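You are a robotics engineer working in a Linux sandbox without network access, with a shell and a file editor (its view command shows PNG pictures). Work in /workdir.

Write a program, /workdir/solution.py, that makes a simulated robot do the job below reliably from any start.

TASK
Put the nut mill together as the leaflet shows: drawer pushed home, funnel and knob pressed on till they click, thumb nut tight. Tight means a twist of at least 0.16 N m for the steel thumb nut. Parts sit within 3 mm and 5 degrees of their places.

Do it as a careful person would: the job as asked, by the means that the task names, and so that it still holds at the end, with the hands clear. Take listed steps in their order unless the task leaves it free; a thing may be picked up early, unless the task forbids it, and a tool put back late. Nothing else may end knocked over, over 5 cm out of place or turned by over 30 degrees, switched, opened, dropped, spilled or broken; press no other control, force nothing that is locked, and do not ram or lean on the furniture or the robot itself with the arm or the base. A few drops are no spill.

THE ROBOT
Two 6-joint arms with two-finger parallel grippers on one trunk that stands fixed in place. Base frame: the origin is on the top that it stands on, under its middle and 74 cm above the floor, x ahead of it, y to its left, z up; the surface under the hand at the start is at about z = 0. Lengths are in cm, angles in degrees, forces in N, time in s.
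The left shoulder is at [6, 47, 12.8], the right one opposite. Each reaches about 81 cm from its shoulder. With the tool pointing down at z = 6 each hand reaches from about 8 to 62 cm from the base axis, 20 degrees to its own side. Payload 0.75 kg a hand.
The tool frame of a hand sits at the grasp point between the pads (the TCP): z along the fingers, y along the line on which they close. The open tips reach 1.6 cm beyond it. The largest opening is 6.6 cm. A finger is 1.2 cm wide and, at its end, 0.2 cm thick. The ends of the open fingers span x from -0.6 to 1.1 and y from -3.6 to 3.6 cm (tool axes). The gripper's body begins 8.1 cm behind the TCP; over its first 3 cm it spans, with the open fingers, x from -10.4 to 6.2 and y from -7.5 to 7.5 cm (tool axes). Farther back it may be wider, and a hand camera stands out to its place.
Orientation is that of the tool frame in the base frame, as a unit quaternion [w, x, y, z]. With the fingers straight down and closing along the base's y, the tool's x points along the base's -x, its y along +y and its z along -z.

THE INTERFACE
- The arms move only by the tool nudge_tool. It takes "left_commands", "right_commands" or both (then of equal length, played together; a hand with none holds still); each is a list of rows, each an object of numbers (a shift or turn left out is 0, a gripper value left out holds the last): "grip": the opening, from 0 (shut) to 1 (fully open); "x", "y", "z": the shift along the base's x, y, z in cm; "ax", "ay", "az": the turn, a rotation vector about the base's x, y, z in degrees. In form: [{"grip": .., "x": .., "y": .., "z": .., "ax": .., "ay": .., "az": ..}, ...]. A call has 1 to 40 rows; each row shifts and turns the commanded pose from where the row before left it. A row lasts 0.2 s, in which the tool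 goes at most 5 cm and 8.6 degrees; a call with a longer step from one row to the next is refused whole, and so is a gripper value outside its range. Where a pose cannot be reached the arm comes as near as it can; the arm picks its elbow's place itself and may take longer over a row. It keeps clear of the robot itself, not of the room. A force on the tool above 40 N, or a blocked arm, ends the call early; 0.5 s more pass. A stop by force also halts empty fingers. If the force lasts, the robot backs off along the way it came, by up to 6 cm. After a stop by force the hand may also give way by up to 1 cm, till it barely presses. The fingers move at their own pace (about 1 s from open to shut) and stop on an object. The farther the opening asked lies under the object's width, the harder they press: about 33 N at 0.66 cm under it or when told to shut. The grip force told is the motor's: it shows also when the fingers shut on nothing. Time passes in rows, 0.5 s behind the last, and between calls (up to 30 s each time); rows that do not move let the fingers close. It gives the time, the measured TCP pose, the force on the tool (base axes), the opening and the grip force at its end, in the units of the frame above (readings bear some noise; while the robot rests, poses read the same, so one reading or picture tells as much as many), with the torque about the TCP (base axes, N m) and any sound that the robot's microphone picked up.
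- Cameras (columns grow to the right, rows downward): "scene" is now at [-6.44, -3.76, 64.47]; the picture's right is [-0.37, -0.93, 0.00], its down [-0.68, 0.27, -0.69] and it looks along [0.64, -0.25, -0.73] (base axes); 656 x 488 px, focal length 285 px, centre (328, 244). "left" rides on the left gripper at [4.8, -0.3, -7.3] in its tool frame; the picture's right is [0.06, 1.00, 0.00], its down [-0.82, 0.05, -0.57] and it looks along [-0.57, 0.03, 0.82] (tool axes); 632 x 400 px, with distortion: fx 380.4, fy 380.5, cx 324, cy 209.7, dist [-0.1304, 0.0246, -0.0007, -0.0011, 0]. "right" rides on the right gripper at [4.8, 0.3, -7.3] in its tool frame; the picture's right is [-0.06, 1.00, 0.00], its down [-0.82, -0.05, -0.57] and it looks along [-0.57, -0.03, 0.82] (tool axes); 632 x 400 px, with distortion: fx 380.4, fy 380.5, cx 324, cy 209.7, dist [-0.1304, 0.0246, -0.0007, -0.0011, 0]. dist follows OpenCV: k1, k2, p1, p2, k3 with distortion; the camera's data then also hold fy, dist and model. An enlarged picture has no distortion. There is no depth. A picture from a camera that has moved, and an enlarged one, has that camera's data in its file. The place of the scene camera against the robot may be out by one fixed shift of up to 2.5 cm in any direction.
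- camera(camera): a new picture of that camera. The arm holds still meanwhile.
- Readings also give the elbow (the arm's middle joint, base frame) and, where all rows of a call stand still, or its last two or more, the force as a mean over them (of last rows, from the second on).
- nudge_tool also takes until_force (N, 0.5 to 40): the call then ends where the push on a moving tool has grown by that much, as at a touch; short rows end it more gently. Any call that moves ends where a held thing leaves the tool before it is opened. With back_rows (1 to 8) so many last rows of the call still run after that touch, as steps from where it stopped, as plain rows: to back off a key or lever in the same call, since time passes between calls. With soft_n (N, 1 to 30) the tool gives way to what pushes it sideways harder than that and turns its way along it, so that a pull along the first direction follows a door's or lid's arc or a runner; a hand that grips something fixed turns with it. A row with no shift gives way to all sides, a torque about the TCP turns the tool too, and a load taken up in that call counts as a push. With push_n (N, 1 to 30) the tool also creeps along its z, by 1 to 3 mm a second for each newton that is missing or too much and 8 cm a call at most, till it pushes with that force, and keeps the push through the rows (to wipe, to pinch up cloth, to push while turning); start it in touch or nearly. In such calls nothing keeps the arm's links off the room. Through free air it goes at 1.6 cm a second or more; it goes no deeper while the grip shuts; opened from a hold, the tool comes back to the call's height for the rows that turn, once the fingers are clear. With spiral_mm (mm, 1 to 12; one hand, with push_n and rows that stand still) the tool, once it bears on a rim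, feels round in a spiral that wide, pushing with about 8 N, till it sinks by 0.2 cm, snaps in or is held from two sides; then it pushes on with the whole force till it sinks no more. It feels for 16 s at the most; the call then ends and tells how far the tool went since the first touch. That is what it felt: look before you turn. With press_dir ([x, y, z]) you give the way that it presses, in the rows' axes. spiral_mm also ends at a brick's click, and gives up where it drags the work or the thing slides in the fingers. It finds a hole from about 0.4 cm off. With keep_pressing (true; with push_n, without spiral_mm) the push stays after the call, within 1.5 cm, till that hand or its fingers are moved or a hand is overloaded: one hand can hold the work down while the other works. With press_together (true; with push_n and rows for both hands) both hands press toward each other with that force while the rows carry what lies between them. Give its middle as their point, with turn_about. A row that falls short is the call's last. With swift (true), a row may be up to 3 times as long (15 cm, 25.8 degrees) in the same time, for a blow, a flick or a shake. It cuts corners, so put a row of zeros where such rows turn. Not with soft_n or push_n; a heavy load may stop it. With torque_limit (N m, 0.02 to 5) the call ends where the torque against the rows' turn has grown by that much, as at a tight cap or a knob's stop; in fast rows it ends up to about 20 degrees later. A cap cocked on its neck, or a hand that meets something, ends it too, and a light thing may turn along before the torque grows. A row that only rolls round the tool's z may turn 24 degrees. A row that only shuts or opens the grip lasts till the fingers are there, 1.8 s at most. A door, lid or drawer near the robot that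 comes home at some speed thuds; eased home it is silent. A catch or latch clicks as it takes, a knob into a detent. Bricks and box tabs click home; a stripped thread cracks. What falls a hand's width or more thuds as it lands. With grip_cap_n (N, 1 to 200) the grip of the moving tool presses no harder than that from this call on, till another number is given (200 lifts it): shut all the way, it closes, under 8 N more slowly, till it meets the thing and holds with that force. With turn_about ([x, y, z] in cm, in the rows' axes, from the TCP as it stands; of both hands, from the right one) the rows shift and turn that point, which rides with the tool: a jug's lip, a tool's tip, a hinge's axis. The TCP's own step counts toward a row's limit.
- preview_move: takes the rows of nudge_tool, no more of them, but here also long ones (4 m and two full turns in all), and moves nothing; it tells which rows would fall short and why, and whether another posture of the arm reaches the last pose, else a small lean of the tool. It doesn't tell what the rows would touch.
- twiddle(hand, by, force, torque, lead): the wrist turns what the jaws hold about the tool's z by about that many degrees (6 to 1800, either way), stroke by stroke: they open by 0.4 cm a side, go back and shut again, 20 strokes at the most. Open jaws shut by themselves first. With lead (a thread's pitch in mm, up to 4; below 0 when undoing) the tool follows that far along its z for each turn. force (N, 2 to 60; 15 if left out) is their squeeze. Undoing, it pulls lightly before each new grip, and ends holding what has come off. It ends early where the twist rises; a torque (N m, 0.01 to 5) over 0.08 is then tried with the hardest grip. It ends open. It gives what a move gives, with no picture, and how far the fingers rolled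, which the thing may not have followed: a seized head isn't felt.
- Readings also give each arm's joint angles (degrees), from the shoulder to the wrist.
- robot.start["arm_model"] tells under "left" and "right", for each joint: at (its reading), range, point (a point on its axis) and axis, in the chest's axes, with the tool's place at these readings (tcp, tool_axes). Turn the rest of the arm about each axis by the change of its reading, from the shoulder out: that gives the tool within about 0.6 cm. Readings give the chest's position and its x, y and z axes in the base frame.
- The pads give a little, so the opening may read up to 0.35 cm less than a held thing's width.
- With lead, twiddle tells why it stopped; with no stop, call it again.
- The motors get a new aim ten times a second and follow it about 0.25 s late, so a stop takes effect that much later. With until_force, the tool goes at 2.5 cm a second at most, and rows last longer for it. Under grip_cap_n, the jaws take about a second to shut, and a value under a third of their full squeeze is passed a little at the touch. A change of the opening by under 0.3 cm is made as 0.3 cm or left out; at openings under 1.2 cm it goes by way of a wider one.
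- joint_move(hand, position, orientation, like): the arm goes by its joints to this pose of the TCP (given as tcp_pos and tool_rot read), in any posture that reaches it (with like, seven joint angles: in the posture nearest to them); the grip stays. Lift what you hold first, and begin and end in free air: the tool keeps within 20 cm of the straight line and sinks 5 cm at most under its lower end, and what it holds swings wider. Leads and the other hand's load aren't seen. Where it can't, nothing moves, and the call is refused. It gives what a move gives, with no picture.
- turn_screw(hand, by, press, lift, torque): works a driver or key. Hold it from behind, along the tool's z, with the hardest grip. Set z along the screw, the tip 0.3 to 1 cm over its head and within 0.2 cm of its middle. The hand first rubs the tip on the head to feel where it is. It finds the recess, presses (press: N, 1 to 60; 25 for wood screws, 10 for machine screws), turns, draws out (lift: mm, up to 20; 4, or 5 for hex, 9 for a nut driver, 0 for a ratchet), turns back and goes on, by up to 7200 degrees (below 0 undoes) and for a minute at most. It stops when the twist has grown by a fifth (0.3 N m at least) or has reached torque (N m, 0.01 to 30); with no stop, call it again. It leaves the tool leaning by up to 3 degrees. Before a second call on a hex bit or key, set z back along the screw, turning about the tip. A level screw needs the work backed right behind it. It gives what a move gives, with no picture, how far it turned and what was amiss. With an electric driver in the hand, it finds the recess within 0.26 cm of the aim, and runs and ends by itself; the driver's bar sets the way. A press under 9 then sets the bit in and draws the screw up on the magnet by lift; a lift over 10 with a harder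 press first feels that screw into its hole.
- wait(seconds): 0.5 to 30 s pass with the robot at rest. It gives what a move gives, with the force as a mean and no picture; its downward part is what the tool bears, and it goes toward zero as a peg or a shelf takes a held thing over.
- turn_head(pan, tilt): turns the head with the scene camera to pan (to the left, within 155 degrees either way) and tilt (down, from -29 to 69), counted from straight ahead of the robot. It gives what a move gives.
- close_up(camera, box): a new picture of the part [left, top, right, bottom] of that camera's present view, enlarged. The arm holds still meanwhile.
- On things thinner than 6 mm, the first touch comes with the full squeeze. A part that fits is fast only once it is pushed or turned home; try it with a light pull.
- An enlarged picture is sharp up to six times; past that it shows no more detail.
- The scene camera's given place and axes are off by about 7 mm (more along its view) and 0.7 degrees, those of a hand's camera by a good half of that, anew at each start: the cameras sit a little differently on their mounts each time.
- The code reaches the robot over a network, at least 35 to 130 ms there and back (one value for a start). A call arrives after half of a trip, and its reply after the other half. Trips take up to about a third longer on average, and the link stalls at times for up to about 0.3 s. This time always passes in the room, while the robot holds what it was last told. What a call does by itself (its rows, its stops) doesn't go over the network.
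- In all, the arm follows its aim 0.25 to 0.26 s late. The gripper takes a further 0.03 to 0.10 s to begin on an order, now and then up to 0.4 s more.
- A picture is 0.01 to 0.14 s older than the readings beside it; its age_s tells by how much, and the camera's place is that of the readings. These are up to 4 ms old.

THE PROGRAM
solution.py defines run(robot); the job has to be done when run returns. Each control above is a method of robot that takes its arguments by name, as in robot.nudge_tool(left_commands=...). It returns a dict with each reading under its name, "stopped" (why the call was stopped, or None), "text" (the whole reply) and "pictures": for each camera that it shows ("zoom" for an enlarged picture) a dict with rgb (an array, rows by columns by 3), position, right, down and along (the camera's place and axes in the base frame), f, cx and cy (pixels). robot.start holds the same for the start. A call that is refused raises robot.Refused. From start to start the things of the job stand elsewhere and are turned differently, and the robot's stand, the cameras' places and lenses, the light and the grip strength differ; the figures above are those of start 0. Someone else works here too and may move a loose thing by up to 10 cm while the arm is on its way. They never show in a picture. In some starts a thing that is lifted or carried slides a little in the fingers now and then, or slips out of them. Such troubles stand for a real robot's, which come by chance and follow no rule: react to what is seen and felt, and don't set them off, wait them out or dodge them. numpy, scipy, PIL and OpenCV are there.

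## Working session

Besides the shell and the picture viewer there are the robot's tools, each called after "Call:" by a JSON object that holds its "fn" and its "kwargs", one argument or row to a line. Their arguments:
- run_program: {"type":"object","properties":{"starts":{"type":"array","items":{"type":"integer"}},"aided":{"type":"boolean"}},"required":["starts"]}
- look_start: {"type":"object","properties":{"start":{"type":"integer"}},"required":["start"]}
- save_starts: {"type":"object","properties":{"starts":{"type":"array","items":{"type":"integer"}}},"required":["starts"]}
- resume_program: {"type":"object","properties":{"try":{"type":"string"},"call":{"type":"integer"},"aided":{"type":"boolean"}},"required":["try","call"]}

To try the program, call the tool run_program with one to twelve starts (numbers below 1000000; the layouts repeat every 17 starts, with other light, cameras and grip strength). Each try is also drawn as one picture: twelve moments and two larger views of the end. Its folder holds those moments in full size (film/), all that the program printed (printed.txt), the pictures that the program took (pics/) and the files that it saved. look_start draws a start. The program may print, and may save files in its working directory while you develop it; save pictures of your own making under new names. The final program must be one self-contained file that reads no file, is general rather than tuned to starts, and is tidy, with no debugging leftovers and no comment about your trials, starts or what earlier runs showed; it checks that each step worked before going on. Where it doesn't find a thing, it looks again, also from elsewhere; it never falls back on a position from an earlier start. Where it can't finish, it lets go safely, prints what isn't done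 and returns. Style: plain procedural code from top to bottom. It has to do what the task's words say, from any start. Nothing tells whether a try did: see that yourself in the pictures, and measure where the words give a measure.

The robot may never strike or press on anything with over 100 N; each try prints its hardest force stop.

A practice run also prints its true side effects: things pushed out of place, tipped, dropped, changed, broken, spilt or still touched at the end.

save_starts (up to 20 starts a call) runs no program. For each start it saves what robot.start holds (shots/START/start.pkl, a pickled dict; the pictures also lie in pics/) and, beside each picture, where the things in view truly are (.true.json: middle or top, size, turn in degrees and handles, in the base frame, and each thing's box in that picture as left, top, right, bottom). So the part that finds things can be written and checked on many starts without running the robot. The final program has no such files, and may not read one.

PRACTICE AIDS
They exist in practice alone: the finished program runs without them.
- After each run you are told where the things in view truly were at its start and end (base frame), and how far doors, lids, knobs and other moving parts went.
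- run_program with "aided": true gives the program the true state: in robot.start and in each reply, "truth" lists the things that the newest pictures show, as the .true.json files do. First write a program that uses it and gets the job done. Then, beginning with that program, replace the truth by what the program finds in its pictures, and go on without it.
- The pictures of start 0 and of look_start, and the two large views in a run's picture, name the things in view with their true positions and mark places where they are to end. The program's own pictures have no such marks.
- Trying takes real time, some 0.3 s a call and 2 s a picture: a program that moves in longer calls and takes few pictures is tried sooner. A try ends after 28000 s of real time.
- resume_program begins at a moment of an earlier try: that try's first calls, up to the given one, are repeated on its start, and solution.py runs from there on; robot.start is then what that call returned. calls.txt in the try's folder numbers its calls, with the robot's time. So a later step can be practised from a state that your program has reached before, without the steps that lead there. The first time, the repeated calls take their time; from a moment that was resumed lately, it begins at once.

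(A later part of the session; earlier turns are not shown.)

```bash
cd /workdir && cat src/f_* src/g_*
```

```text
# ---------------------------------------------------------------- looking

def box_around(view, points, most):
    """The part of a camera's view that shows these points, enlarged `most` times at most."""
    spots = pixels(view, points)
    low, high = np.clip([spots.min(0), spots.max(0)], 0, view.size)
    half = view.size / 2 / np.clip(np.min(view.size / (high - low + 1)), 1, most)
    middle = np.clip((low + high) / 2, half, view.size - half)
    return [int(value) for value in np.r_[middle - half, middle + half]]


def photograph(job, camera, box=None):
    if box is None:
        return make_view(call(job, 'camera', camera=camera)['pictures'][camera])
    return make_view(call(job, 'close_up', camera=camera, box=box)['pictures']['zoom'])


def padded(points, margin):
    return np.vstack([points + margin * way for way in np.r_[np.eye(3), -np.eye(3)]])


def things_in_sight(job, without=None):
    return [(MILL, job.mill)] + [(SHAPES[name], pose) for name, pose in job.place.items() if name != without]


def arm_blockers(arm):
    """Boxes round an arm and what it holds, for telling what they hide from the scene camera."""
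    angles = angles_now(arm) + arm.offsets
    forearm, pose = (arm.base @ each for each in links(arm, angles))
    upper = arm.base @ shift(*arm.shoulder) @ turn(z=angles[0]) @ turn(y=angles[1])
    hand = [block(*((hull[:, i].min(), hull[:, i + 1].max()) for i in (0, 2)), hull[:, 4], step=1.0)
            for hull in loaded_hulls(arm)]
    return [(hand, pose), ([block((-4, 4), (-5, 5), (-4, FOREARM + 3), step=2.0)], forearm),
            ([block((-4, 9), (-5.5, 5.5), (-4, UPPER_ARM + 3), step=2.0)], upper)]


def scene_view(job, points=None, most=5.5):
    """A picture from the scene camera, enlarged on the points if there are any."""
    view = photograph(job, 'scene', None if points is None else box_around(job.overview, points, most))
    view.pose = job.scene_fix @ view.pose
    view.blockers = [(ROBOT, np.eye(4))] + arm_blockers(job.left) + arm_blockers(job.right)
    return view


def lens_at(arm, pose):
    """The hand camera's view, without a picture, for this pose of the tool."""
    lens = arm.lens
    return SimpleNamespace(pose=pose @ arm.mount, size=lens.size, focal=lens.focal, centre=lens.centre, dist=lens.dist)


def hand_view(arm, points=None, most=3.0):
    """A picture from a hand's camera, enlarged on the points if there are any."""
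    view = photograph(arm.job, arm.hand, None if points is None else box_around(lens_at(arm, tool(arm)), points, most))
    view.angles, view.tool = angles_now(arm), tool(arm)
    view.pose = view.tool @ arm.mount
    fingers = finger_screens(opening(arm))
    view.blockers = [(fingers, view.tool)]
    for piece in fingers:
        rim = np.vstack([np.linspace(a, b, 12) for a, b in zip(piece.corners, np.roll(piece.corners, -1, 0))])
        cv2.fillPoly(view.free, [pixels(view, moved(view.tool, rim)).astype(np.int32)], 0.0)
    view.free = cv2.erode(view.free, np.ones((9, 9)))
    return view


def ground_spot(view, spots, height):
    """Where the sight lines through these pixels meet a level plane."""
    flat = (np.asarray(spots, float).reshape(-1, 2) - view.centre) / view.focal
    if view.dist is not None:
        flat = cv2.undistortPoints(flat[:, None], np.eye(3), np.asarray(view.dist, float))[:, 0]
    rays = np.c_[flat, np.ones(len(flat))] @ view.pose[:3, :3].T
    return view.pose[:3, 3] + rays * (height - view.pose[2, 3]) / np.minimum(rays[:, 2:], -0.05)


def viewpoints(arm, target, distances, tilts, leans, margin):
    """The clear joint angles from which the hand's camera looks at a point, leaning away from the shoulder."""
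    hulls, points, found = loaded_hulls(arm), obstacles(arm.job), []
    across = unit(np.cross(target - arm.shoulder, (0, 0, 1)))
    for distance, tilt, outward, yaw in itertools.product(distances, tilts, leans, range(0, 360, 20)):
        spot = moved(arm.mount, distance * unit(np.array([0, -0.15, 1])))
        pose = shift(*target) @ turn(*outward * across) @ turn(z=yaw) @ turn(y=180 + tilt) @ shift(*-spot)
        if clearance(arm, angles_for(arm, pose), hulls, points) >= margin:
            found.append(angles_for(arm, pose))
    return found


# ---------------------------------------------------------------- the mill, and calibration on it

def upright(pose, z=0.0):
    return standing(*pose[:2, 3], heading(pose), z)


def mill_view(job):
    return scene_view(job, padded(moved(job.mill, MILL_POINTS), 0.5))


def mill_shape(job):
    return MILL + placed(SHAPES['funnel'], SEATS['funnel']) * ('funnel' in job.fitted)


def sight_mill(view, shape, guess, yaws, radius):
    """The best fit of the mill to a view whose direction may be out by `radius` pixels."""
    fits = []
    for _, pose, (right, down) in slide_search(view, shape, [guess @ turn(z=yaw) for yaw in yaws], radius, 3, keep=5):
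        swing = view.pose @ turn(*np.degrees([-down / view.focal[1], right / view.focal[0], 0])) @ inverse(view.pose)
        fits.append(fit_shape([view], shape, swing @ pose, [2, 2, 2, 5, 5, 5], reaches=(12, 12, 8, 5, 3, 3)))
        if fits[-1].support > 0.85:
            break
    return best_fit(fits)


def spot_mill(job):
    """The red mill's pose as the scene camera sees it, or None."""
    job.overview = view = scene_view(job)
    red, green, blue = np.moveaxis(view.soft, 2, 0)
    mask = (red > 1.9 * green + 4) & (green < 1.4 * blue + 6)
    _, _, stats, middles = cv2.connectedComponentsWithStats(mask.astype(np.uint8))
    for blob in 1 + np.argsort(-stats[1:, cv2.CC_STAT_AREA])[:3]:
        guess = standing(*ground_spot(view, middles[blob], 7.0)[0, :2])
        close = scene_view(job, padded(moved(guess, MILL_POINTS), 5))
        fit = sight_mill(close, mill_shape(job), guess, range(-180, 180, 6), 70)
        if fit.support > 0.6:
            return fit.pose
    return None


def find_mill(job):
    """Turn the head till it sees the mill, and take the mill to stand level on the table."""
    job.scene_fix = np.eye(4)
    for pan, tilt in ((-12, 60), (-35, 55), (15, 55)):
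        call(job, 'turn_head', pan=pan, tilt=tilt)
        seen = spot_mill(job)
        if seen is not None:
            job.mill = upright(seen)
            return align_scene_camera(job)
    raise Trouble('the mill is not to be seen')


def refind_mill(job):
    """Make sure of the mill's pose, which may have been moved."""
    if not follow_mill(job, mill_view(job), 7.0):
        seen = spot_mill(job)
        if seen is None:
            raise Trouble('the mill is not to be seen')
        move_mill(job, upright(seen))


def follow_mill(job, view, height):
    """Measure the mill anew, as seen at this height of its shaft; False if it is not where it was."""
    blockers = view.blockers
    view.blockers = blockers + things_in_sight(job)[1:]
    fit = best_fit(fit_shape([view], mill_shape(job), job.mill, [0.5, 0.5, 0.05, 0.1, 0.1, 1.5], reaches,
                             about=job.mill @ shift(z=height)) for reaches in ((5, 3, 3), (20, 12, 8, 5, 3, 3)))
    view.blockers = blockers
    if fit.support > 0.55 and fit.count > 200:
        move_mill(job, upright(fit.pose @ shift(z=height)))
    return fit.support > 0.45 or fit.count < 100


def move_mill(job, pose):
    for name in job.fitted:
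        job.place[name] = pose @ inverse(job.mill) @ job.place[name]
    job.mill = pose


def align_scene_camera(job):
    """Correct the scene camera's pose so that it sees the mill where the hand does."""
    view = scene_view(job, padded(moved(job.mill, MILL_POINTS), 4))
    first = sight_mill(view, MILL, job.mill, (-3, 0, 3), 90).pose
    fit = fit_shape([view], MILL, job.mill, [2, 2, 2, 0.7, 0.7, 0.7], (5, 3, 3), about=view.pose, first=first)
    if fit.support < 0.6:
        raise Trouble('the scene camera does not show the mill where the hand sees it')
    job.scene_fix = job.mill @ inverse(fit.pose) @ job.scene_fix
    job.overview = scene_view(job)


def whitener(fit, shift_floor, turn_floor):
    """The matrix that scales a pose error by how well the fit knows each of its directions."""
    spread = np.linalg.inv(fit.know) + np.diag(np.repeat([shift_floor, turn_floor], 3) ** 2)
    return np.linalg.cholesky(np.linalg.inv(spread)).T


def sight_fingers(arm):
    """Measure where the camera sits on the hand by the outline of the fingers."""
    set_opening(arm, 4.6)
    view = photograph(arm.job, arm.hand)
    view.pose, shape = arm.given_mount, finger_edges(opening(arm))
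    set_opening(arm, FULL_OPENING)
    fits = [fit_shape([view], shape, np.eye(4), [0.5] * 3 + [0.6] * 3, (20, 14, 8, 5, 3, 3), about=view.pose,
                      first=shift(x, y)) for x in (-0.4, 0, 0.4) for y in (-0.4, 0, 0.4)]
    fit = best_fit(fits)
    if fit.support > 0.7:
        arm.finger_fit = inverse(fit.pose) @ view.pose, whitener(fit, 0.02, 0.1)


def calibrate(arm):
    """Solve for the joints' offsets and the camera's mount that explain all sightings of the mill."""
    job = arm.job
    base_doubt, mill_doubt = ([0.3, 0.3, 0.3], [3.0] * 3) if arm is job.right else ([2.0, 0.3, 0.3], [1e-3] * 3)
    doubt = np.r_[base_doubt, np.repeat([0.15, 0.5, 0.5, 1.0, 2.5], 3), mill_doubt]

    def residuals(x):
        base, mount, mill = motion(x[:6]), arm.given_mount @ motion(x[6:12]), arm.first_mill @ standing(*x[18:])
        errors = [weight @ numbers(inverse(base @ links(arm, angles + x[12:18])[1] @ mount @ seen) @ mill)
                  for angles, seen, weight in arm.sightings]
        if arm.finger_fit is not None:
            errors.append(arm.finger_fit[1] @ numbers(inverse(mount) @ arm.finger_fit[0]))
        return np.concatenate(errors + [x / doubt])

    arm.unknowns = x = least_squares(residuals, arm.unknowns, loss='soft_l1', f_scale=2, x_scale=doubt, max_nfev=15).x
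    arm.base, arm.mount, arm.offsets = motion(x[:6]), arm.given_mount @ motion(x[6:12]), x[12:18]
    job.mill = arm.first_mill @ standing(*x[18:])


def calibrate_arm(arm, count):
    """Look at the mill from several well spread postures, and calibrate the arm on that."""
    job = arm.job
    arm.first_mill, arm.unknowns, arm.sightings = job.mill, np.zeros(21), []
    leans = (0,) if arm is job.right else (0, 15, 30)
    choices = [angles for angles in viewpoints(arm, moved(job.mill, (-2, 0, 8)), (22, 29, 36), (-25, 0, 25), leans, 3.9)
               if pose_at(arm, angles)[2, 3] > 23]
    visited = [angles_now(arm)]
    for _ in range(2 * count):
        if len(arm.sightings) >= count or not choices:
            break
        apart = [min(np.linalg.norm((angles - old) * [2, 2, 2, 2, 2, 1]) for old in visited) for angles in choices]
        visited.append(choices.pop(int(np.argmax(apart) if arm.sightings else np.argmin(apart))))
        path = clear_path(arm, visited[-1])
        if path is None:
            continue
        play_rows(arm, path)
        if arm.finger_fit is None:
            sight_fingers(arm)
        view = hand_view(arm)
        fit = sight_mill(view, MILL, job.mill, (-6, -3, 0, 3, 6), 90 if len(arm.sightings) < 2 else 40)
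        if fit.support > 0.7:
            arm.sightings.append((view.angles, inverse(view.pose) @ fit.pose, whitener(fit, 0.03, 0.1)))
            calibrate(arm)
    if len(arm.sightings) < count - 2:
        raise Trouble(f'the {arm.hand} hand could not make out the mill')


# ---------------------------------------------------------------- finding the parts

WORK_AREA = np.array([[-3.0, -58.0], [58.0, 30.0]])
HEAP_SLOPE = 1.6
TABLE, WARM, DARK, PALE = range(4)
WARM_PARTS = ('drawer', 'bush', 'knob')


def in_work_area(points):
    return np.all((WORK_AREA[0] < points[..., :2]) & (points[..., :2] < WORK_AREA[1]), axis=-1)


def table_grid(low, high, step):
    x, y = np.meshgrid(np.arange(low[0], high[0], step), np.arange(low[1], high[1], step), indexing='ij')
    return np.dstack([x, y, 0 * x])


def silhouette(view, things, grow=0.0):
    """The pixels that these things cover, each of their solids taken `grow` larger."""
    mask = np.zeros(view.rgb.shape[:2], np.uint8)
    for shape, pose in things:
        for solid in shape:
            if solid.kind in ('block', 'lathe'):
                spots = pixels(view, padded(moved(pose @ solid.place, solid.rows[:, :3]), grow))
                cv2.fillConvexPoly(mask, cv2.convexHull(np.round(spots).astype(np.int32)), 1)
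    return mask > 0


def tones(view, known):
    """For each pixel whether it has the table's colour, in light or in shade, or a warm, dark or pale one."""
    spots = pixels(view, table_grid(*WORK_AREA, 1.0).reshape(-1, 3))
    spots = spots[in_picture(view, spots)]
    spots = spots[colours((~known).astype(np.float32), spots) > 0.9]
    logs = np.log(view.soft + 6)
    table = colours(logs, spots)
    for _ in range(3):
        tint = np.abs((table - np.median(table, 0)) @ [1, 0, -1])
        table = table[tint <= np.quantile(tint, 0.75)]
    red, green, blue = np.moveaxis(logs - np.median(table, 0), 2, 0)
    odd = np.hypot((red - green) / 0.1, (blue - green) / 0.15) + np.maximum(-green - 0.6, green - 0.3).clip(0) * 3
    return np.select([known | (odd < 1), red - blue > 0.15, green < -0.55], [TABLE, WARM, DARK], PALE)


def stands_free(tone, mask):
    """Whether some table shows round these pixels, as it does not round a drawing on a sheet."""
    inner, outer = (cv2.dilate(mask.astype(np.uint8), np.ones((size, size))) > 0 for size in (5, 11))
    return np.mean(tone[outer & ~inner] == TABLE) > 0.25


def tidied(mask, gap):
    """A mask without its specks and with its narrow gaps closed."""
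    solid = ndimage.binary_opening(mask, np.ones((2, 2)))
    return cv2.morphologyEx(solid.astype(np.uint8), cv2.MORPH_CLOSE, np.ones((gap, gap)))


def fit_near(view, name, pose, radius, yaws=None):
    """The best fit of a part that rests as in this pose, turned by one of the yaws and within a radius of it."""
    shape, middle = SHAPES[name], moved(pose, POINTS[name].mean(0))
    scale = view.focal[0] / np.linalg.norm(middle - view.pose[:3, 3])
    shrink, fits = max(1, round(scale / (14 if np.ptp(POINTS[name]) < 6 else 8))), []
    yaws = yaws or (range(-8, 9, 2) if PERIOD[name] else [0])
    turned = [shift(*middle) @ turn(z=yaw) @ shift(*-middle) @ pose for yaw in yaws]
    for _, guess, slide in slide_search(view, shape, turned, radius * scale, shrink):
        spot = ground_spot(view, pixels(view, middle) + slide, middle[2])[0]
        fits.append(fit_shape([view], shape, shift(*spot - middle) @ guess, [1, 1, 0.05, 0, 0, 10 * (len(yaws) > 1)],
                              (3 * shrink + 3, 2 * shrink + 2, 4, 3), about=shift(*spot)))
    return best_fit(fits)


def spun(view, name, fit):
    """A fit of a nearly round part, turned to where its lugs or its square show best."""
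    if name in ('ring', 'cone') and fit.support > 0.4:
        body, marks = SHAPES[name][:1], [solid for solid in SHAPES[name] if solid.kind == 'block']
        sight = SimpleNamespace(**{**vars(view), 'blockers': view.blockers + [(body, fit.pose)]})
        turns = [fit_shape([sight], marks, fit.pose @ turn(z=wrap(yaw, PERIOD[name])), [0, 0, 0, 0, 0, 3], (5, 3))
                 for yaw in range(0, PERIOD[name], 5)]
        best = max(turns, key=lambda each: (each.support - 0.5) * each.count + 2 * (each is turns[0]))
        fit.pose = best.pose
    return fit


def missing_parts(job):
    return [name for name in SEATS if name not in (*job.place, job.left.held, job.right.held)]


def spot_part(job, view, name, patch):
    """The best fit of a part to a patch of the table; its support counts for less where little of it shows."""
    centre = POINTS[name].mean(0)
    eye = view.pose[:3, 3]
    spot = patch.mean(0) + (eye - patch.mean(0)) * centre[2] / eye[2]
    radius = np.linalg.norm(patch - patch.mean(0), axis=1).max() + 1.0 + centre[2]
    fit = fit_near(view, name, shift(*spot - centre), radius, range(0, PERIOD[name] or 1, 10))
    if fit.support > 0.4:
        fit = spun(view, name, best_fit([fit, fit_near(view, name, fit.pose, 1.0)]))
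        whole = len(visible_edges(SimpleNamespace(**{**vars(view), 'blockers': []}), SHAPES[name], fit.pose).point)
        fit.support *= min(1.0, 0.5 + fit.count / (whole + 1)) * in_work_area(fit.pose[:3, 3])
    return fit


def patches(view, tone):
    """The patches of one tone in the work area, as points on the table: large ones first, but huge ones last."""
    found = []
    for shade in (WARM, DARK, PALE):
        count, labels = cv2.connectedComponents(tidied(tone == shade, 5))
        for label in range(1, count):
            patch = ground_spot(view, np.argwhere(labels == label)[:, ::-1], 0.0)
            each = (np.linalg.norm(patch.mean(0) - view.pose[:3, 3]) / view.focal[0]) ** 2
            inside = patch[in_work_area(patch)]
            if len(inside) * each > 0.4 and stands_free(tone, labels == label):
                found.append((len(patch) * each, shade, inside, each))
    return [item[1:] for item in sorted(found, key=lambda item: (item[0] > 200, -item[0]))]


def spot_parts(job, view, look):
    """Look closely, by `look`, at each patch in the view that is not table, for the parts that are missing."""
    tone = tones(view, silhouette(view, view.blockers + things_in_sight(job), 0.35) | (view.free < 1))
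    for shade, patch, pixel_area in patches(view, tone):
        close = None
        while True:
            spots = np.round(pixels(view, patch)).astype(int).clip(0, view.size - 1)
            patch = patch[~silhouette(view, things_in_sight(job), 0.35)[spots[:, 1], spots[:, 0]]]
            names = [name for name in missing_parts(job) if (name in WARM_PARTS) == (shade == WARM)
                     and len(patch) * pixel_area > 0.3 + 0.015 * np.ptp(POINTS[name]) ** 2]
            if not names:
                break
            close = close or look(padded(patch, 2.5))
            sight = SimpleNamespace(**{**vars(close), 'blockers': close.blockers + things_in_sight(job),
                                       'free': close.free * ~silhouette(close, things_in_sight(job), 0.1)})
            fits = {name: spot_part(job, sight, name, patch) for name in names}
            fits = {name: fit for name, fit in fits.items()
                    if fit.support > 0.7 and stands_free(tone, silhouette(view, [(SHAPES[name], fit.pose)]))}
            if not fits:
                break
            name = max(fits, key=lambda each: fits[each].support)
            job.place[name] = fits[name].pose


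def map_clutter(job):
    """Take what else stands on the table for heaps that rise from their near edges, and keep their points."""
    view, step = job.overview, 1.5
    low, eye = np.array([-4.0, -56.0]), view.pose[:3, 3]
    ground = table_grid(low, (108, 66), step)
    spots = pixels(view, ground)
    known = silhouette(view, view.blockers + things_in_sight(job), 0.6)
    strange, covered = (colours(mask.astype(np.float32), spots) > 0.5 for mask in (tones(view, known) > 0, known))
    heaps = tidied(strange & in_picture(view, spots), 3)
    _, labels, stats, _ = cv2.connectedComponentsWithStats(heaps)
    areas = stats[labels, cv2.CC_STAT_AREA] * heaps * step ** 2
    large = areas > 300
    for _ in range(20):
        large |= covered & (cv2.dilate(large.astype(np.uint8), np.ones((1, 3))) > 0)
    heaps = large | (areas > 15)
    points = ground[heaps]
    inward, depth, inside = unit((eye - points) * [1, 1, 0]), np.full(len(points), step), np.ones(len(points), bool)
    for distance in np.arange(step, 75, step):
        cells = np.round(((points + distance * inward)[:, :2] - low) / step).astype(int)
        inside &= heaps[tuple(np.clip(cells, 0, np.array(heaps.shape) - 1).T)]
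        depth += step * inside
    away = np.linalg.norm((eye - points)[:, :2], axis=1)
    points = points + (eye - points) * (depth / (away + eye[2] / HEAP_SLOPE))[:, None]
    points = points[points[:, 0] < 72]
    job.clutter = np.vstack([points[np.unique(np.round(points / 1.5), axis=0, return_index=True)[1]], ROBOT_POINTS])


def survey(job, parts=True):
    """With both hands out of the way, find anew the loose parts and the clutter that the scene camera sees."""
    stand_back(job.right)
    stand_back(job.left)
    job.overview = scene_view(job)
    if parts:
        for name, pose in list(job.place.items()):
            others = job.overview.blockers + things_in_sight(job, without=name)
            covered = hidden(others, moved(pose, POINTS[name]), job.overview.pose[:3, 3]).mean()
            if covered < 0.3 and name not in job.fitted and short_of_seat(job, name) is None:
                del job.place[name]
        spot_parts(job, scene_view(job, table_grid(*WORK_AREA, 4.0).reshape(-1, 3)), lambda points: scene_view(job, points))
    map_clutter(job)


def cells_in_sight(job, arm, angles, cells):
    lens = lens_at(arm, pose_at(arm, angles))
    spots = pixels(lens, cells)
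    seen = in_picture(lens, spots, 25) & (spots[:, 1] < lens.centre[1])
    seen &= np.linalg.norm(cells - lens.pose[:3, 3], axis=1) < 45
    seen[seen] = ~hidden(things_in_sight(job), cells[seen], lens.pose[:3, 3])
    return seen


def search(job, names):
    """Look for these parts with the hands' cameras, first where the scene camera cannot see."""
    cells = table_grid(*WORK_AREA, 1.5).reshape(-1, 3) + (0, 0, 0.3)
    taken = hidden(things_in_sight(job) + [(ROBOT, np.eye(4))], cells, (30, -15, 1e4))
    cells = cells[~taken & (KDTree(job.clutter[:, :2]).query(cells[:, :2])[0] > 1.5)]
    doubt = np.where(hidden(things_in_sight(job), cells, job.overview.pose[:3, 3]), 1.0, 0.05)
    neighbours = KDTree(cells).query_ball_point(cells, 6)
    for _ in range(14):
        if all(name in job.place for name in names):
            return survey(job, parts=False)
        middle = np.argmax([doubt[near].sum() for near in neighbours])
        options = [(doubt[cells_in_sight(job, arm, angles, cells)].sum() / (1 + (arm is job.left)), arm, angles)
                   for arm in (job.right, job.left) if arm.sightings and arm.held is None
                   for angles in viewpoints(arm, cells[middle], (24, 32), (-30, -15, 0, 15), (0, 20), 2.5)
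                   if pose_at(arm, angles)[2, 3] > 14]
        doubt[neighbours[middle]] *= 0.5
        for _, arm, angles in sorted(options, key=lambda option: -option[0])[:6]:
            path = clear_path(arm, angles)
            if path:
                stand_back(other_arm(arm))
                play_rows(arm, path)
                set_opening(arm, FULL_OPENING)
                view = hand_view(arm)
                view.blockers.append((ROBOT, np.eye(4)))
                spot_parts(job, view, lambda points: hand_view(arm, points, most=2.0))
                doubt[cells_in_sight(job, arm, angles, cells)] *= 0.02
                break
    if not all(name in job.place for name in names):
        raise Trouble('the ' + ' and '.join(name for name in names if name not in job.place) + ' cannot be found')
```

```bash
cd /workdir && cat src/h_* src/j_*
```

```text
# ---------------------------------------------------------------- choosing a hold

HOVER = 6.0
DOWN = np.array([0, 0, -1.0])


def turned_seats(job, name):
    """The poses in which a part is in its place."""
    seat = job.mill @ SEATS[name]
    if name == 'crank' and 'cone' in job.fitted:
        seat = seat @ turn(z=wrap(heading(job.place['cone']) - heading(seat), 90))
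    if name == 'knob' and 'crank' in job.fitted:
        seat = job.place['crank'] @ PIN
    return [seat @ turn(z=yaw) for yaw in range(0, 360, PERIOD[name] or 20)]


def nearest_seat(job, name, pose):
    return min(turned_seats(job, name), key=lambda seat: abs(wrap(heading(seat) - heading(pose))))


def short_of_seat(job, name, pose=None):
    """How far out along its way in a part sits on the mill; None if it is elsewhere."""
    pose = job.place[name] if pose is None else pose
    x, y, z = moved(inverse(turned_seats(job, name)[0]), pose[:3, 3])
    if name == 'drawer':
        return -x if -10 < x < 1 and np.hypot(y, z) < 0.8 else None
    return z if np.hypot(x, y) < 0.7 and -1 < z < ENTRY[name] + 0.1 else None


def way_in(name, seat):
    """The poses through which a part is led, from above to where it is let go."""
    if name == 'drawer':
        return [seat @ shift(-13, 0, 3), seat @ shift(-11.6, 0, 0.1), seat @ shift(-5.5, 0, 0.1)]
    heights = ENTRY[name] + (3.5 if name == 'knob' else 2.0), ENTRY[name], 2.7 if name == 'bush' else 0.0
    return [seat @ shift(z=height) for height in heights]


def strain(arm, poses, width, points, least):
    """How awkward these poses of the tool are; infinite if one is barred."""
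    hulls, worst = hand_hulls(width), 0.0
    for pose in poses:
        angles = angles_for(arm, pose)
        room = clearance(arm, angles, hulls, points, low=True)
        if room < least:
            return np.inf
        spare = np.minimum(angles - JOINT_LOW, JOINT_HIGH - angles)
        worst = max(worst, 2 * np.exp(-spare / 8).sum() + abs(angles[5]) / 150 + 3 * max(0.0, 1 - room))
    return worst


def pick_strain(arm, pose, grasp, points, least=0.3):
    """How awkward it is to take a part so, counting against it holds like those that have failed."""
    at = pose @ grasp.pose
    cost = strain(arm, [at, at @ shift(z=-2.5), shift(z=4) @ at], grasp.opening, points, least)
    if np.isinf(cost):
        return cost
    cost += 2 * sum(pose_gap(at, failed) < 3.5 for failed in arm.failed)
    return cost + strain(arm, [at @ shift(z=-HOVER)], FULL_OPENING, points, 2.5 * least) / 2


def best_seat(arm, name, grip, width, least=0.0):
    """The least strain of fitting a part that sits so in the hand, and the seat for that."""
    points = obstacles(arm.job, without=name)
    return min(((strain(arm, [pose @ inverse(grip) for pose in way_in(name, seat)], width, points, least), seat)
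                for seat in turned_seats(arm.job, name)), key=lambda item: item[0])


def fitting_grasp(job, name, pose):
    """The best hold in which the right hand can take a part from this pose and fit it, or None."""
    arm, best, least = job.right, None, np.inf
    points = np.vstack([obstacles(job, without=name), moved(pose, POINTS[name])])
    options = [(grasp.cost + pick_strain(arm, pose, grasp, points), grasp) for grasp in grasps(name, True)]
    for cost, grasp in sorted(options, key=lambda item: item[0]):
        if cost >= least or (best is not None and not PERIOD[name] and name != 'funnel'):
            break
        cost += best_seat(arm, name, inverse(grasp.pose), grasp.width)[0]
        if cost < least:
            best, least = grasp, cost
    return best


def free_spots(job, name):
    """Standing poses on bare table in front of the mill, the roomiest first."""
    others = obstacles(job, without=name)[:, :2]
    middle = (POINTS[name].min(0) + POINTS[name].max(0)) * [0.5, 0.5, 0]
    radius = np.linalg.norm((POINTS[name] - middle)[:, :2], axis=1).max()
    spots = []
    for x, y in itertools.product(range(6, 40, 3), range(-42, 9, 3)):
        room = np.linalg.norm(others - (x, y), axis=1).min() - radius
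        front = 15 if 'drawer' in job.fitted else 28
        along, across, _ = moved(inverse(job.mill), (x, y, 0))
        if room > 2.0 and not (-front - radius < along < 7 + radius and abs(across) < 9 + radius):
            spots.append((np.hypot(x - 15, y + 8) / 12 - min(room, 5), x, y))
    yaws = range(0, PERIOD[name] or 360, 30)
    return [[standing(x, y, yaw) @ shift(*-middle) for yaw in yaws] for _, x, y in sorted(spots)]


def plan_relay(job, name):
    """An arm, a hold and a free spot by which a part can be brought to where it can be fitted from."""
    pose, others = job.place[name], obstacles(job, without=name)
    points = np.vstack([others, moved(pose, POINTS[name])])
    options = [(grasp.cost + pick_strain(arm, pose, grasp, points) + (arm is job.left), arm, grasp)
               for arm in (job.right, job.left) if arm.sightings for grasp in grasps(name, False)]
    options = sorted((option for option in options if np.isfinite(option[0])), key=lambda option: option[0])
    spots = free_spots(job, name)[:40]
    for _, arm, grasp in options[:12] + options[12::4]:
        for choices in spots:
            costs = [pick_strain(arm, spot, grasp, others) for spot in choices]
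            for index in np.argsort(costs)[:3]:
                if costs[index] < 4 and fitting_grasp(job, name, choices[index]) is not None:
                    return arm, grasp, choices[index]
    raise Trouble(f'neither hand can get at the {name}')


# ---------------------------------------------------------------- taking and putting down

def look_closely(arm, name):
    """Refine a part's pose with the hand's camera."""
    job, pose = arm.job, arm.job.place[name]
    view = hand_view(arm, padded(moved(pose, POINTS[name]), 1.8))
    view.blockers += things_in_sight(job, without=name)
    fit = fit_near(view, name, pose, 1.5)
    if fit.support < 0.7 and name in ('drawer', 'crank'):
        turned = fit_near(view, name, pose, 8.0, range(0, 360, 10))
        fit = best_fit([fit, turned if turned.support < 0.4 else fit_near(view, name, turned.pose, 1.0)])
    if fit.support < 0.5:
        del job.place[name]
        raise Trouble(f'the {name} is not where it was')
    job.place[name] = spun(view, name, fit).pose


def measure_grip(arm):
    """Measure how the part sits between the fingers, in which it may have slid."""
    name, shape = arm.held, SHAPES[arm.held]
    view = hand_view(arm, padded(moved(tool(arm) @ arm.grip, POINTS[name]), 1.0))
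    view.blockers += things_in_sight(arm.job)
    pads, expected = view.tool @ PADS, view.tool @ arm.grip
    spins = name in ('ring', 'cone')
    fit = best_fit(fit_shape([view], shape, expected, [0.3, 0.04, 0.15, 1.0, 3.0, 4.0 if spins else 0.5], reaches, pads)
                   for reaches in ((6, 4, 3), (12, 8, 5, 3), (24, 16, 10, 6, 4, 3)))
    if fit.support < 0.85:
        slides = [shift(z=-0.3), shift(z=0.4), shift(z=0.9), shift(0.4), shift(-0.4), turn(x=5), turn(x=-5),
                  *(turn(y=pitch) for pitch in (-18, -7, 7, 18))]
        slid = best_fit(fit_shape([view], shape, expected, [0.5, 0.1, 0.5, 4, 8, 6 if spins else 2],
                                  (20, 14, 10, 6, 4, 3), pads, pads @ slide @ inverse(pads) @ expected) for slide in slides)
        fit = slid if slid.support > fit.support + 0.05 else fit
    if opening(arm) < 0.5 * arm.grasp.width - 0.3 or (name == 'funnel' and fit.support < 0.4):
        arm.held = None
        raise Trouble(f'the {name} is not in the hand')
    if fit.support > 0.45:
        arm.grip = inverse(view.tool) @ spun(view, name, fit).pose
    return fit


def squared_up(grip, grasp, name):
    """A part's pose in the hand once the closing fingers have centred and aligned it."""
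    x, _, z, _, pitch, spin = numbers(inverse(PADS) @ grip @ grasp.pose @ PADS)
    return PADS @ motion([x, 0, z, 0, pitch, spin * (name in ('ring', 'cone'))]) @ inverse(grasp.closed @ PADS)


def close_on(arm, name, grasp):
    """Go to a part, look at it and close the fingers on it in this hold."""
    job = arm.job
    stand_back(other_arm(arm))
    planned, arm.fitting = job.place[name] @ grasp.pose, False
    travel(arm, planned @ shift(z=-HOVER))
    if opening(arm) < FULL_OPENING - 0.3:
        set_opening(arm, FULL_OPENING)
    look_closely(arm, name)
    pose = shift(z=max(0.0, -job.place[name][2, 3])) @ job.place[name]
    if pose_gap(planned, pose @ grasp.pose) > 2.5 or np.isinf(pick_strain(arm, pose, grasp, obstacles(job), 0.05)):
        raise Surprise(f'the {name} needs another hold')
    goal = job.place[name] @ grasp.pose
    arm.failed.append(goal)
    set_opening(arm, grasp.opening)
    glide(arm, goal @ shift(z=-grasp.approach))
    settle(arm, goal @ shift(z=0.3 - grasp.approach), aside=0.15, height=0.3, tries=4)
    if not advance(arm, goal @ shift(z=-0.2), goal[:3, 2], 0.8):
        raise Trouble(f'the fingers met something on their way to the {name}')
    settle(arm, goal, aside=0.1, height=0.15)
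    set_opening(arm, 0.0, grip_cap_n=200)
    arm.held, arm.grasp, arm.grip = name, grasp, squared_up(inverse(tool(arm)) @ job.place.pop(name), grasp, name)


def take(arm, name, grasp):
    """Take a part in this hold and lift it clear."""
    lift = 7.0 if short_of_seat(arm.job, name) is None else max(7.0, ENTRY[name] + 1.5)
    close_on(arm, name, grasp)
    glide(arm, shift(z=lift) @ tool(arm))
    measure_grip(arm)
    arm.failed.pop()


def carrying(arm, pose):
    """The tool's pose that has the held part at this pose."""
    return pose @ inverse(arm.grip)


def let_go(arm, distance):
    """Open the fingers and draw them off the part."""
    name, pose = arm.held, tool(arm) @ arm.grip
    arm.job.place[name], arm.held = pose, None
    set_opening(arm, min(opening(arm) + 1.2, FULL_OPENING))
    back_off(arm, distance)


def back_off(arm, distance):
    glide(arm, tool(arm) @ shift(z=-distance), step=1.0)


def put_down(arm, wanted=None):
    """Put what the hand holds down on the wanted spot or, failing that, on the next handy one."""
    name, points = arm.held, obstacles(arm.job)

    def awkward(spot):
        return strain(arm, [carrying(arm, shift(z=z) @ spot) for z in (0.3, 4)] + [carrying(arm, spot) @ shift(z=-5)],
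                      opening(arm) + 1.2, points, 0.2)

    if wanted is None:
        measure_grip(arm)
    for choices in [[wanted]] * (wanted is not None) + free_spots(arm.job, name):
        spot = min(choices, key=awkward)
        if awkward(spot) < 4:
            travel(arm, carrying(arm, shift(z=4) @ spot))
            measure_grip(arm)
        if awkward(spot) < 4:
            glide(arm, carrying(arm, shift(z=1.2) @ spot))
            advance(arm, carrying(arm, spot), DOWN, 0.3)
            let_go(arm, arm.grasp.approach + 2)
            arm.job.place[name] = upright(arm.job.place[name])
            return
    raise Trouble(f'there is no free spot for the {name}')


def relay(job, name):
    """Bring a part to a free spot within easy reach of the right hand."""
    arm, grasp, spot = plan_relay(job, name)
    take(arm, name, grasp)
    put_down(arm, spot)


# ---------------------------------------------------------------- the job

NEARLY_HOME = {'drawer': 9.5, 'funnel': 0.9, 'nut': 1.1, 'knob': 0.8}


def rise(arm):
    """Get a hand out of whatever it was doing, and back to its side."""
    job = arm.job
    if arm.held is not None and short_of_seat(job, arm.held, tool(arm) @ arm.grip) is not None:
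        let_go(arm, 4.0)
    elif arm.held is None and pose_gap(tool(arm), pose_at(arm, REST)) > 2:
        if job.reply[arm.hand + '_grip_force'] > 2:
            set_opening(arm, opening(arm) + 1.2)
        back_off(arm, np.clip(24 - tool(arm)[2, 3], 0, 5))
    glide(arm, shift(z=np.clip(24 - tool(arm)[2, 3], 0, 8)) @ tool(arm))
    play_rows(arm, joint_line(arm, angles_now(arm), raised(arm, angles_now(arm), 29)))
    stand_back(arm)


def get_ready(job):
    """Find the mill and the things around it, and calibrate both arms and the scene camera on the mill."""
    for arm in (job.left, job.right):
        rise(arm)
    job.place = {}
    find_mill(job)
    survey(job, parts=False)
    calibrate_arm(job.right, 9)
    stand_back(job.right)
    align_scene_camera(job)
    survey(job)
    try:
        calibrate_arm(job.left, 6)
    except Trouble as trouble:
        print(f'Going on with one hand: {trouble}.')
        job.left.sightings = []
    search(job, list(SEATS))


def in_drawers_way(job, name):
    x, y, z = moved(inverse(job.mill) @ job.place[name], POINTS[name]).T
    return np.any((z > 1.1) & (-23 - z / 2 < x) & (x < -5) & (np.abs(y) < 6.5 + z / 4))


def barred_later(job, name):
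    """Whether the parts that go on before this one will keep the right hand from it."""
    now, order = job.place, list(SEATS)
    job.place = now | {other: job.mill @ SEATS[other] for other in order[:order.index(name)]}
    barred = fitting_grasp(job, name, now[name]) is None
    job.place = now
    return barred


def clear_the_way(job, name):
    """Move the loose parts that this one would run into or shut in."""
    for other in SEATS:
        if other != name and other not in job.fitted:
            if name == 'funnel' and other not in job.place:
                search(job, [other])
            if other in job.place and (in_drawers_way(job, other) if name == 'drawer'
                                       else name == 'funnel' and barred_later(job, other)):
                relay(job, other)


def fetch(job, name):
    """Get a part into the right hand, in a hold in which it can be fitted."""
    if name not in job.place:
        search(job, [name])
    clear_the_way(job, name)
    grasp = fitting_grasp(job, name, job.place[name])
    if grasp is None:
        relay(job, name)
        grasp = fitting_grasp(job, name, job.place[name])
    if grasp is None:
        raise Trouble(f'the {name} is out of reach')
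    take(job.right, name, grasp)
    job.right.fitting = True


def finish(job, name, short):
    """Push, press or screw home a part that is on the mill; how far short of its place it then is."""
    arm = job.right
    if name == 'drawer':
        push_drawer(arm, short)
    elif name == 'nut':
        tighten_nut(arm)
    elif name in ('funnel', 'knob') and not job.clicks:
        for stride in (0.3, 0.8, 1.3):
            press_on(arm, name, stride)
            if job.clicks:
                break
        else:
            job.doubts.append(f'the {name} was not heard to click')
    elif name != 'knob':
        return short
    if name == 'knob':
        look_at_mill(job, name, 0.4)
        point_crank(job)
    return look_at_mill(job, name, 0.4)


def mount(job, name):
    """Bring a part to its place from wherever it is."""
    arm = job.right
    for hand in (job.left, arm):
        if hand.held is not None and not hand.fitting:
            put_down(hand)
    short = short_of_seat(job, name) if name in job.place else None
    if short is None or short > NEARLY_HOME.get(name, 0.3):
        if arm.held is None:
            fetch(job, name)
        put_on(arm)
        short = look_at_mill(job, name, 0.4)
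    if short is not None and short <= NEARLY_HOME.get(name, 0.3):
        short = finish(job, name, short)
    if short is None or abs(short) > 0.3:
        raise Trouble(f'the {name} is not in its place')
    job.fitted.append(name)


def take_stock(job, name):
    """After a mishap, get the hands clear and see where everything is."""
    for arm in (job.right, job.left):
        rise(arm)
        if arm.held is not None:
            measure_grip(arm)
    refind_mill(job)
    if job.right.held != name and look_at_mill(job, name, 0.65) is None:
        if name in job.place and short_of_seat(job, name) is not None:
            del job.place[name]
    survey(job)


def assemble(job):
    for _ in range(3):
        try:
            get_ready(job)
            break
        except Trouble as trouble:
            print(f'Looking again: {trouble}.')
    else:
        raise Trouble('the robot could not get its bearings')
    for name in SEATS:
        upset = False
        for _ in range(10):
            try:
                if upset:
                    take_stock(job, name)
                mount(job, name)
                break
            except Trouble as trouble:
                print(f'Trying again: {trouble}.')
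                upset = not isinstance(trouble, Surprise)
        else:
            raise Trouble(f'the {name} could not be put in its place')


def leave_off(job):
    """Put down whatever is still held and take both hands away."""
    for arm in (job.right, job.left):
        try:
            rise(arm)
            if arm.held is not None:
                put_down(arm)
                stand_back(arm)
        except Trouble as trouble:
            print(f'The {arm.hand} hand is not clear: {trouble}.')


def run(robot):
    job = SimpleNamespace(robot=robot, reply=robot.start, mill=shift(200), scene_fix=np.eye(4), overview=None,
                          place={}, fitted=[], clutter=ROBOT_POINTS, clicks=0, doubts=[])
    job.left, job.right = make_arm(job, 'left'), make_arm(job, 'right')
    try:
        assemble(job)
    except Trouble as trouble:
        job.doubts.append(f'{trouble}; not fitted: ' + ', '.join(name for name in SEATS if name not in job.fitted))
        leave_off(job)
    print('Not done: ' + '; '.join(job.doubts) + '.' if job.doubts else 'The nut mill is assembled.')
```

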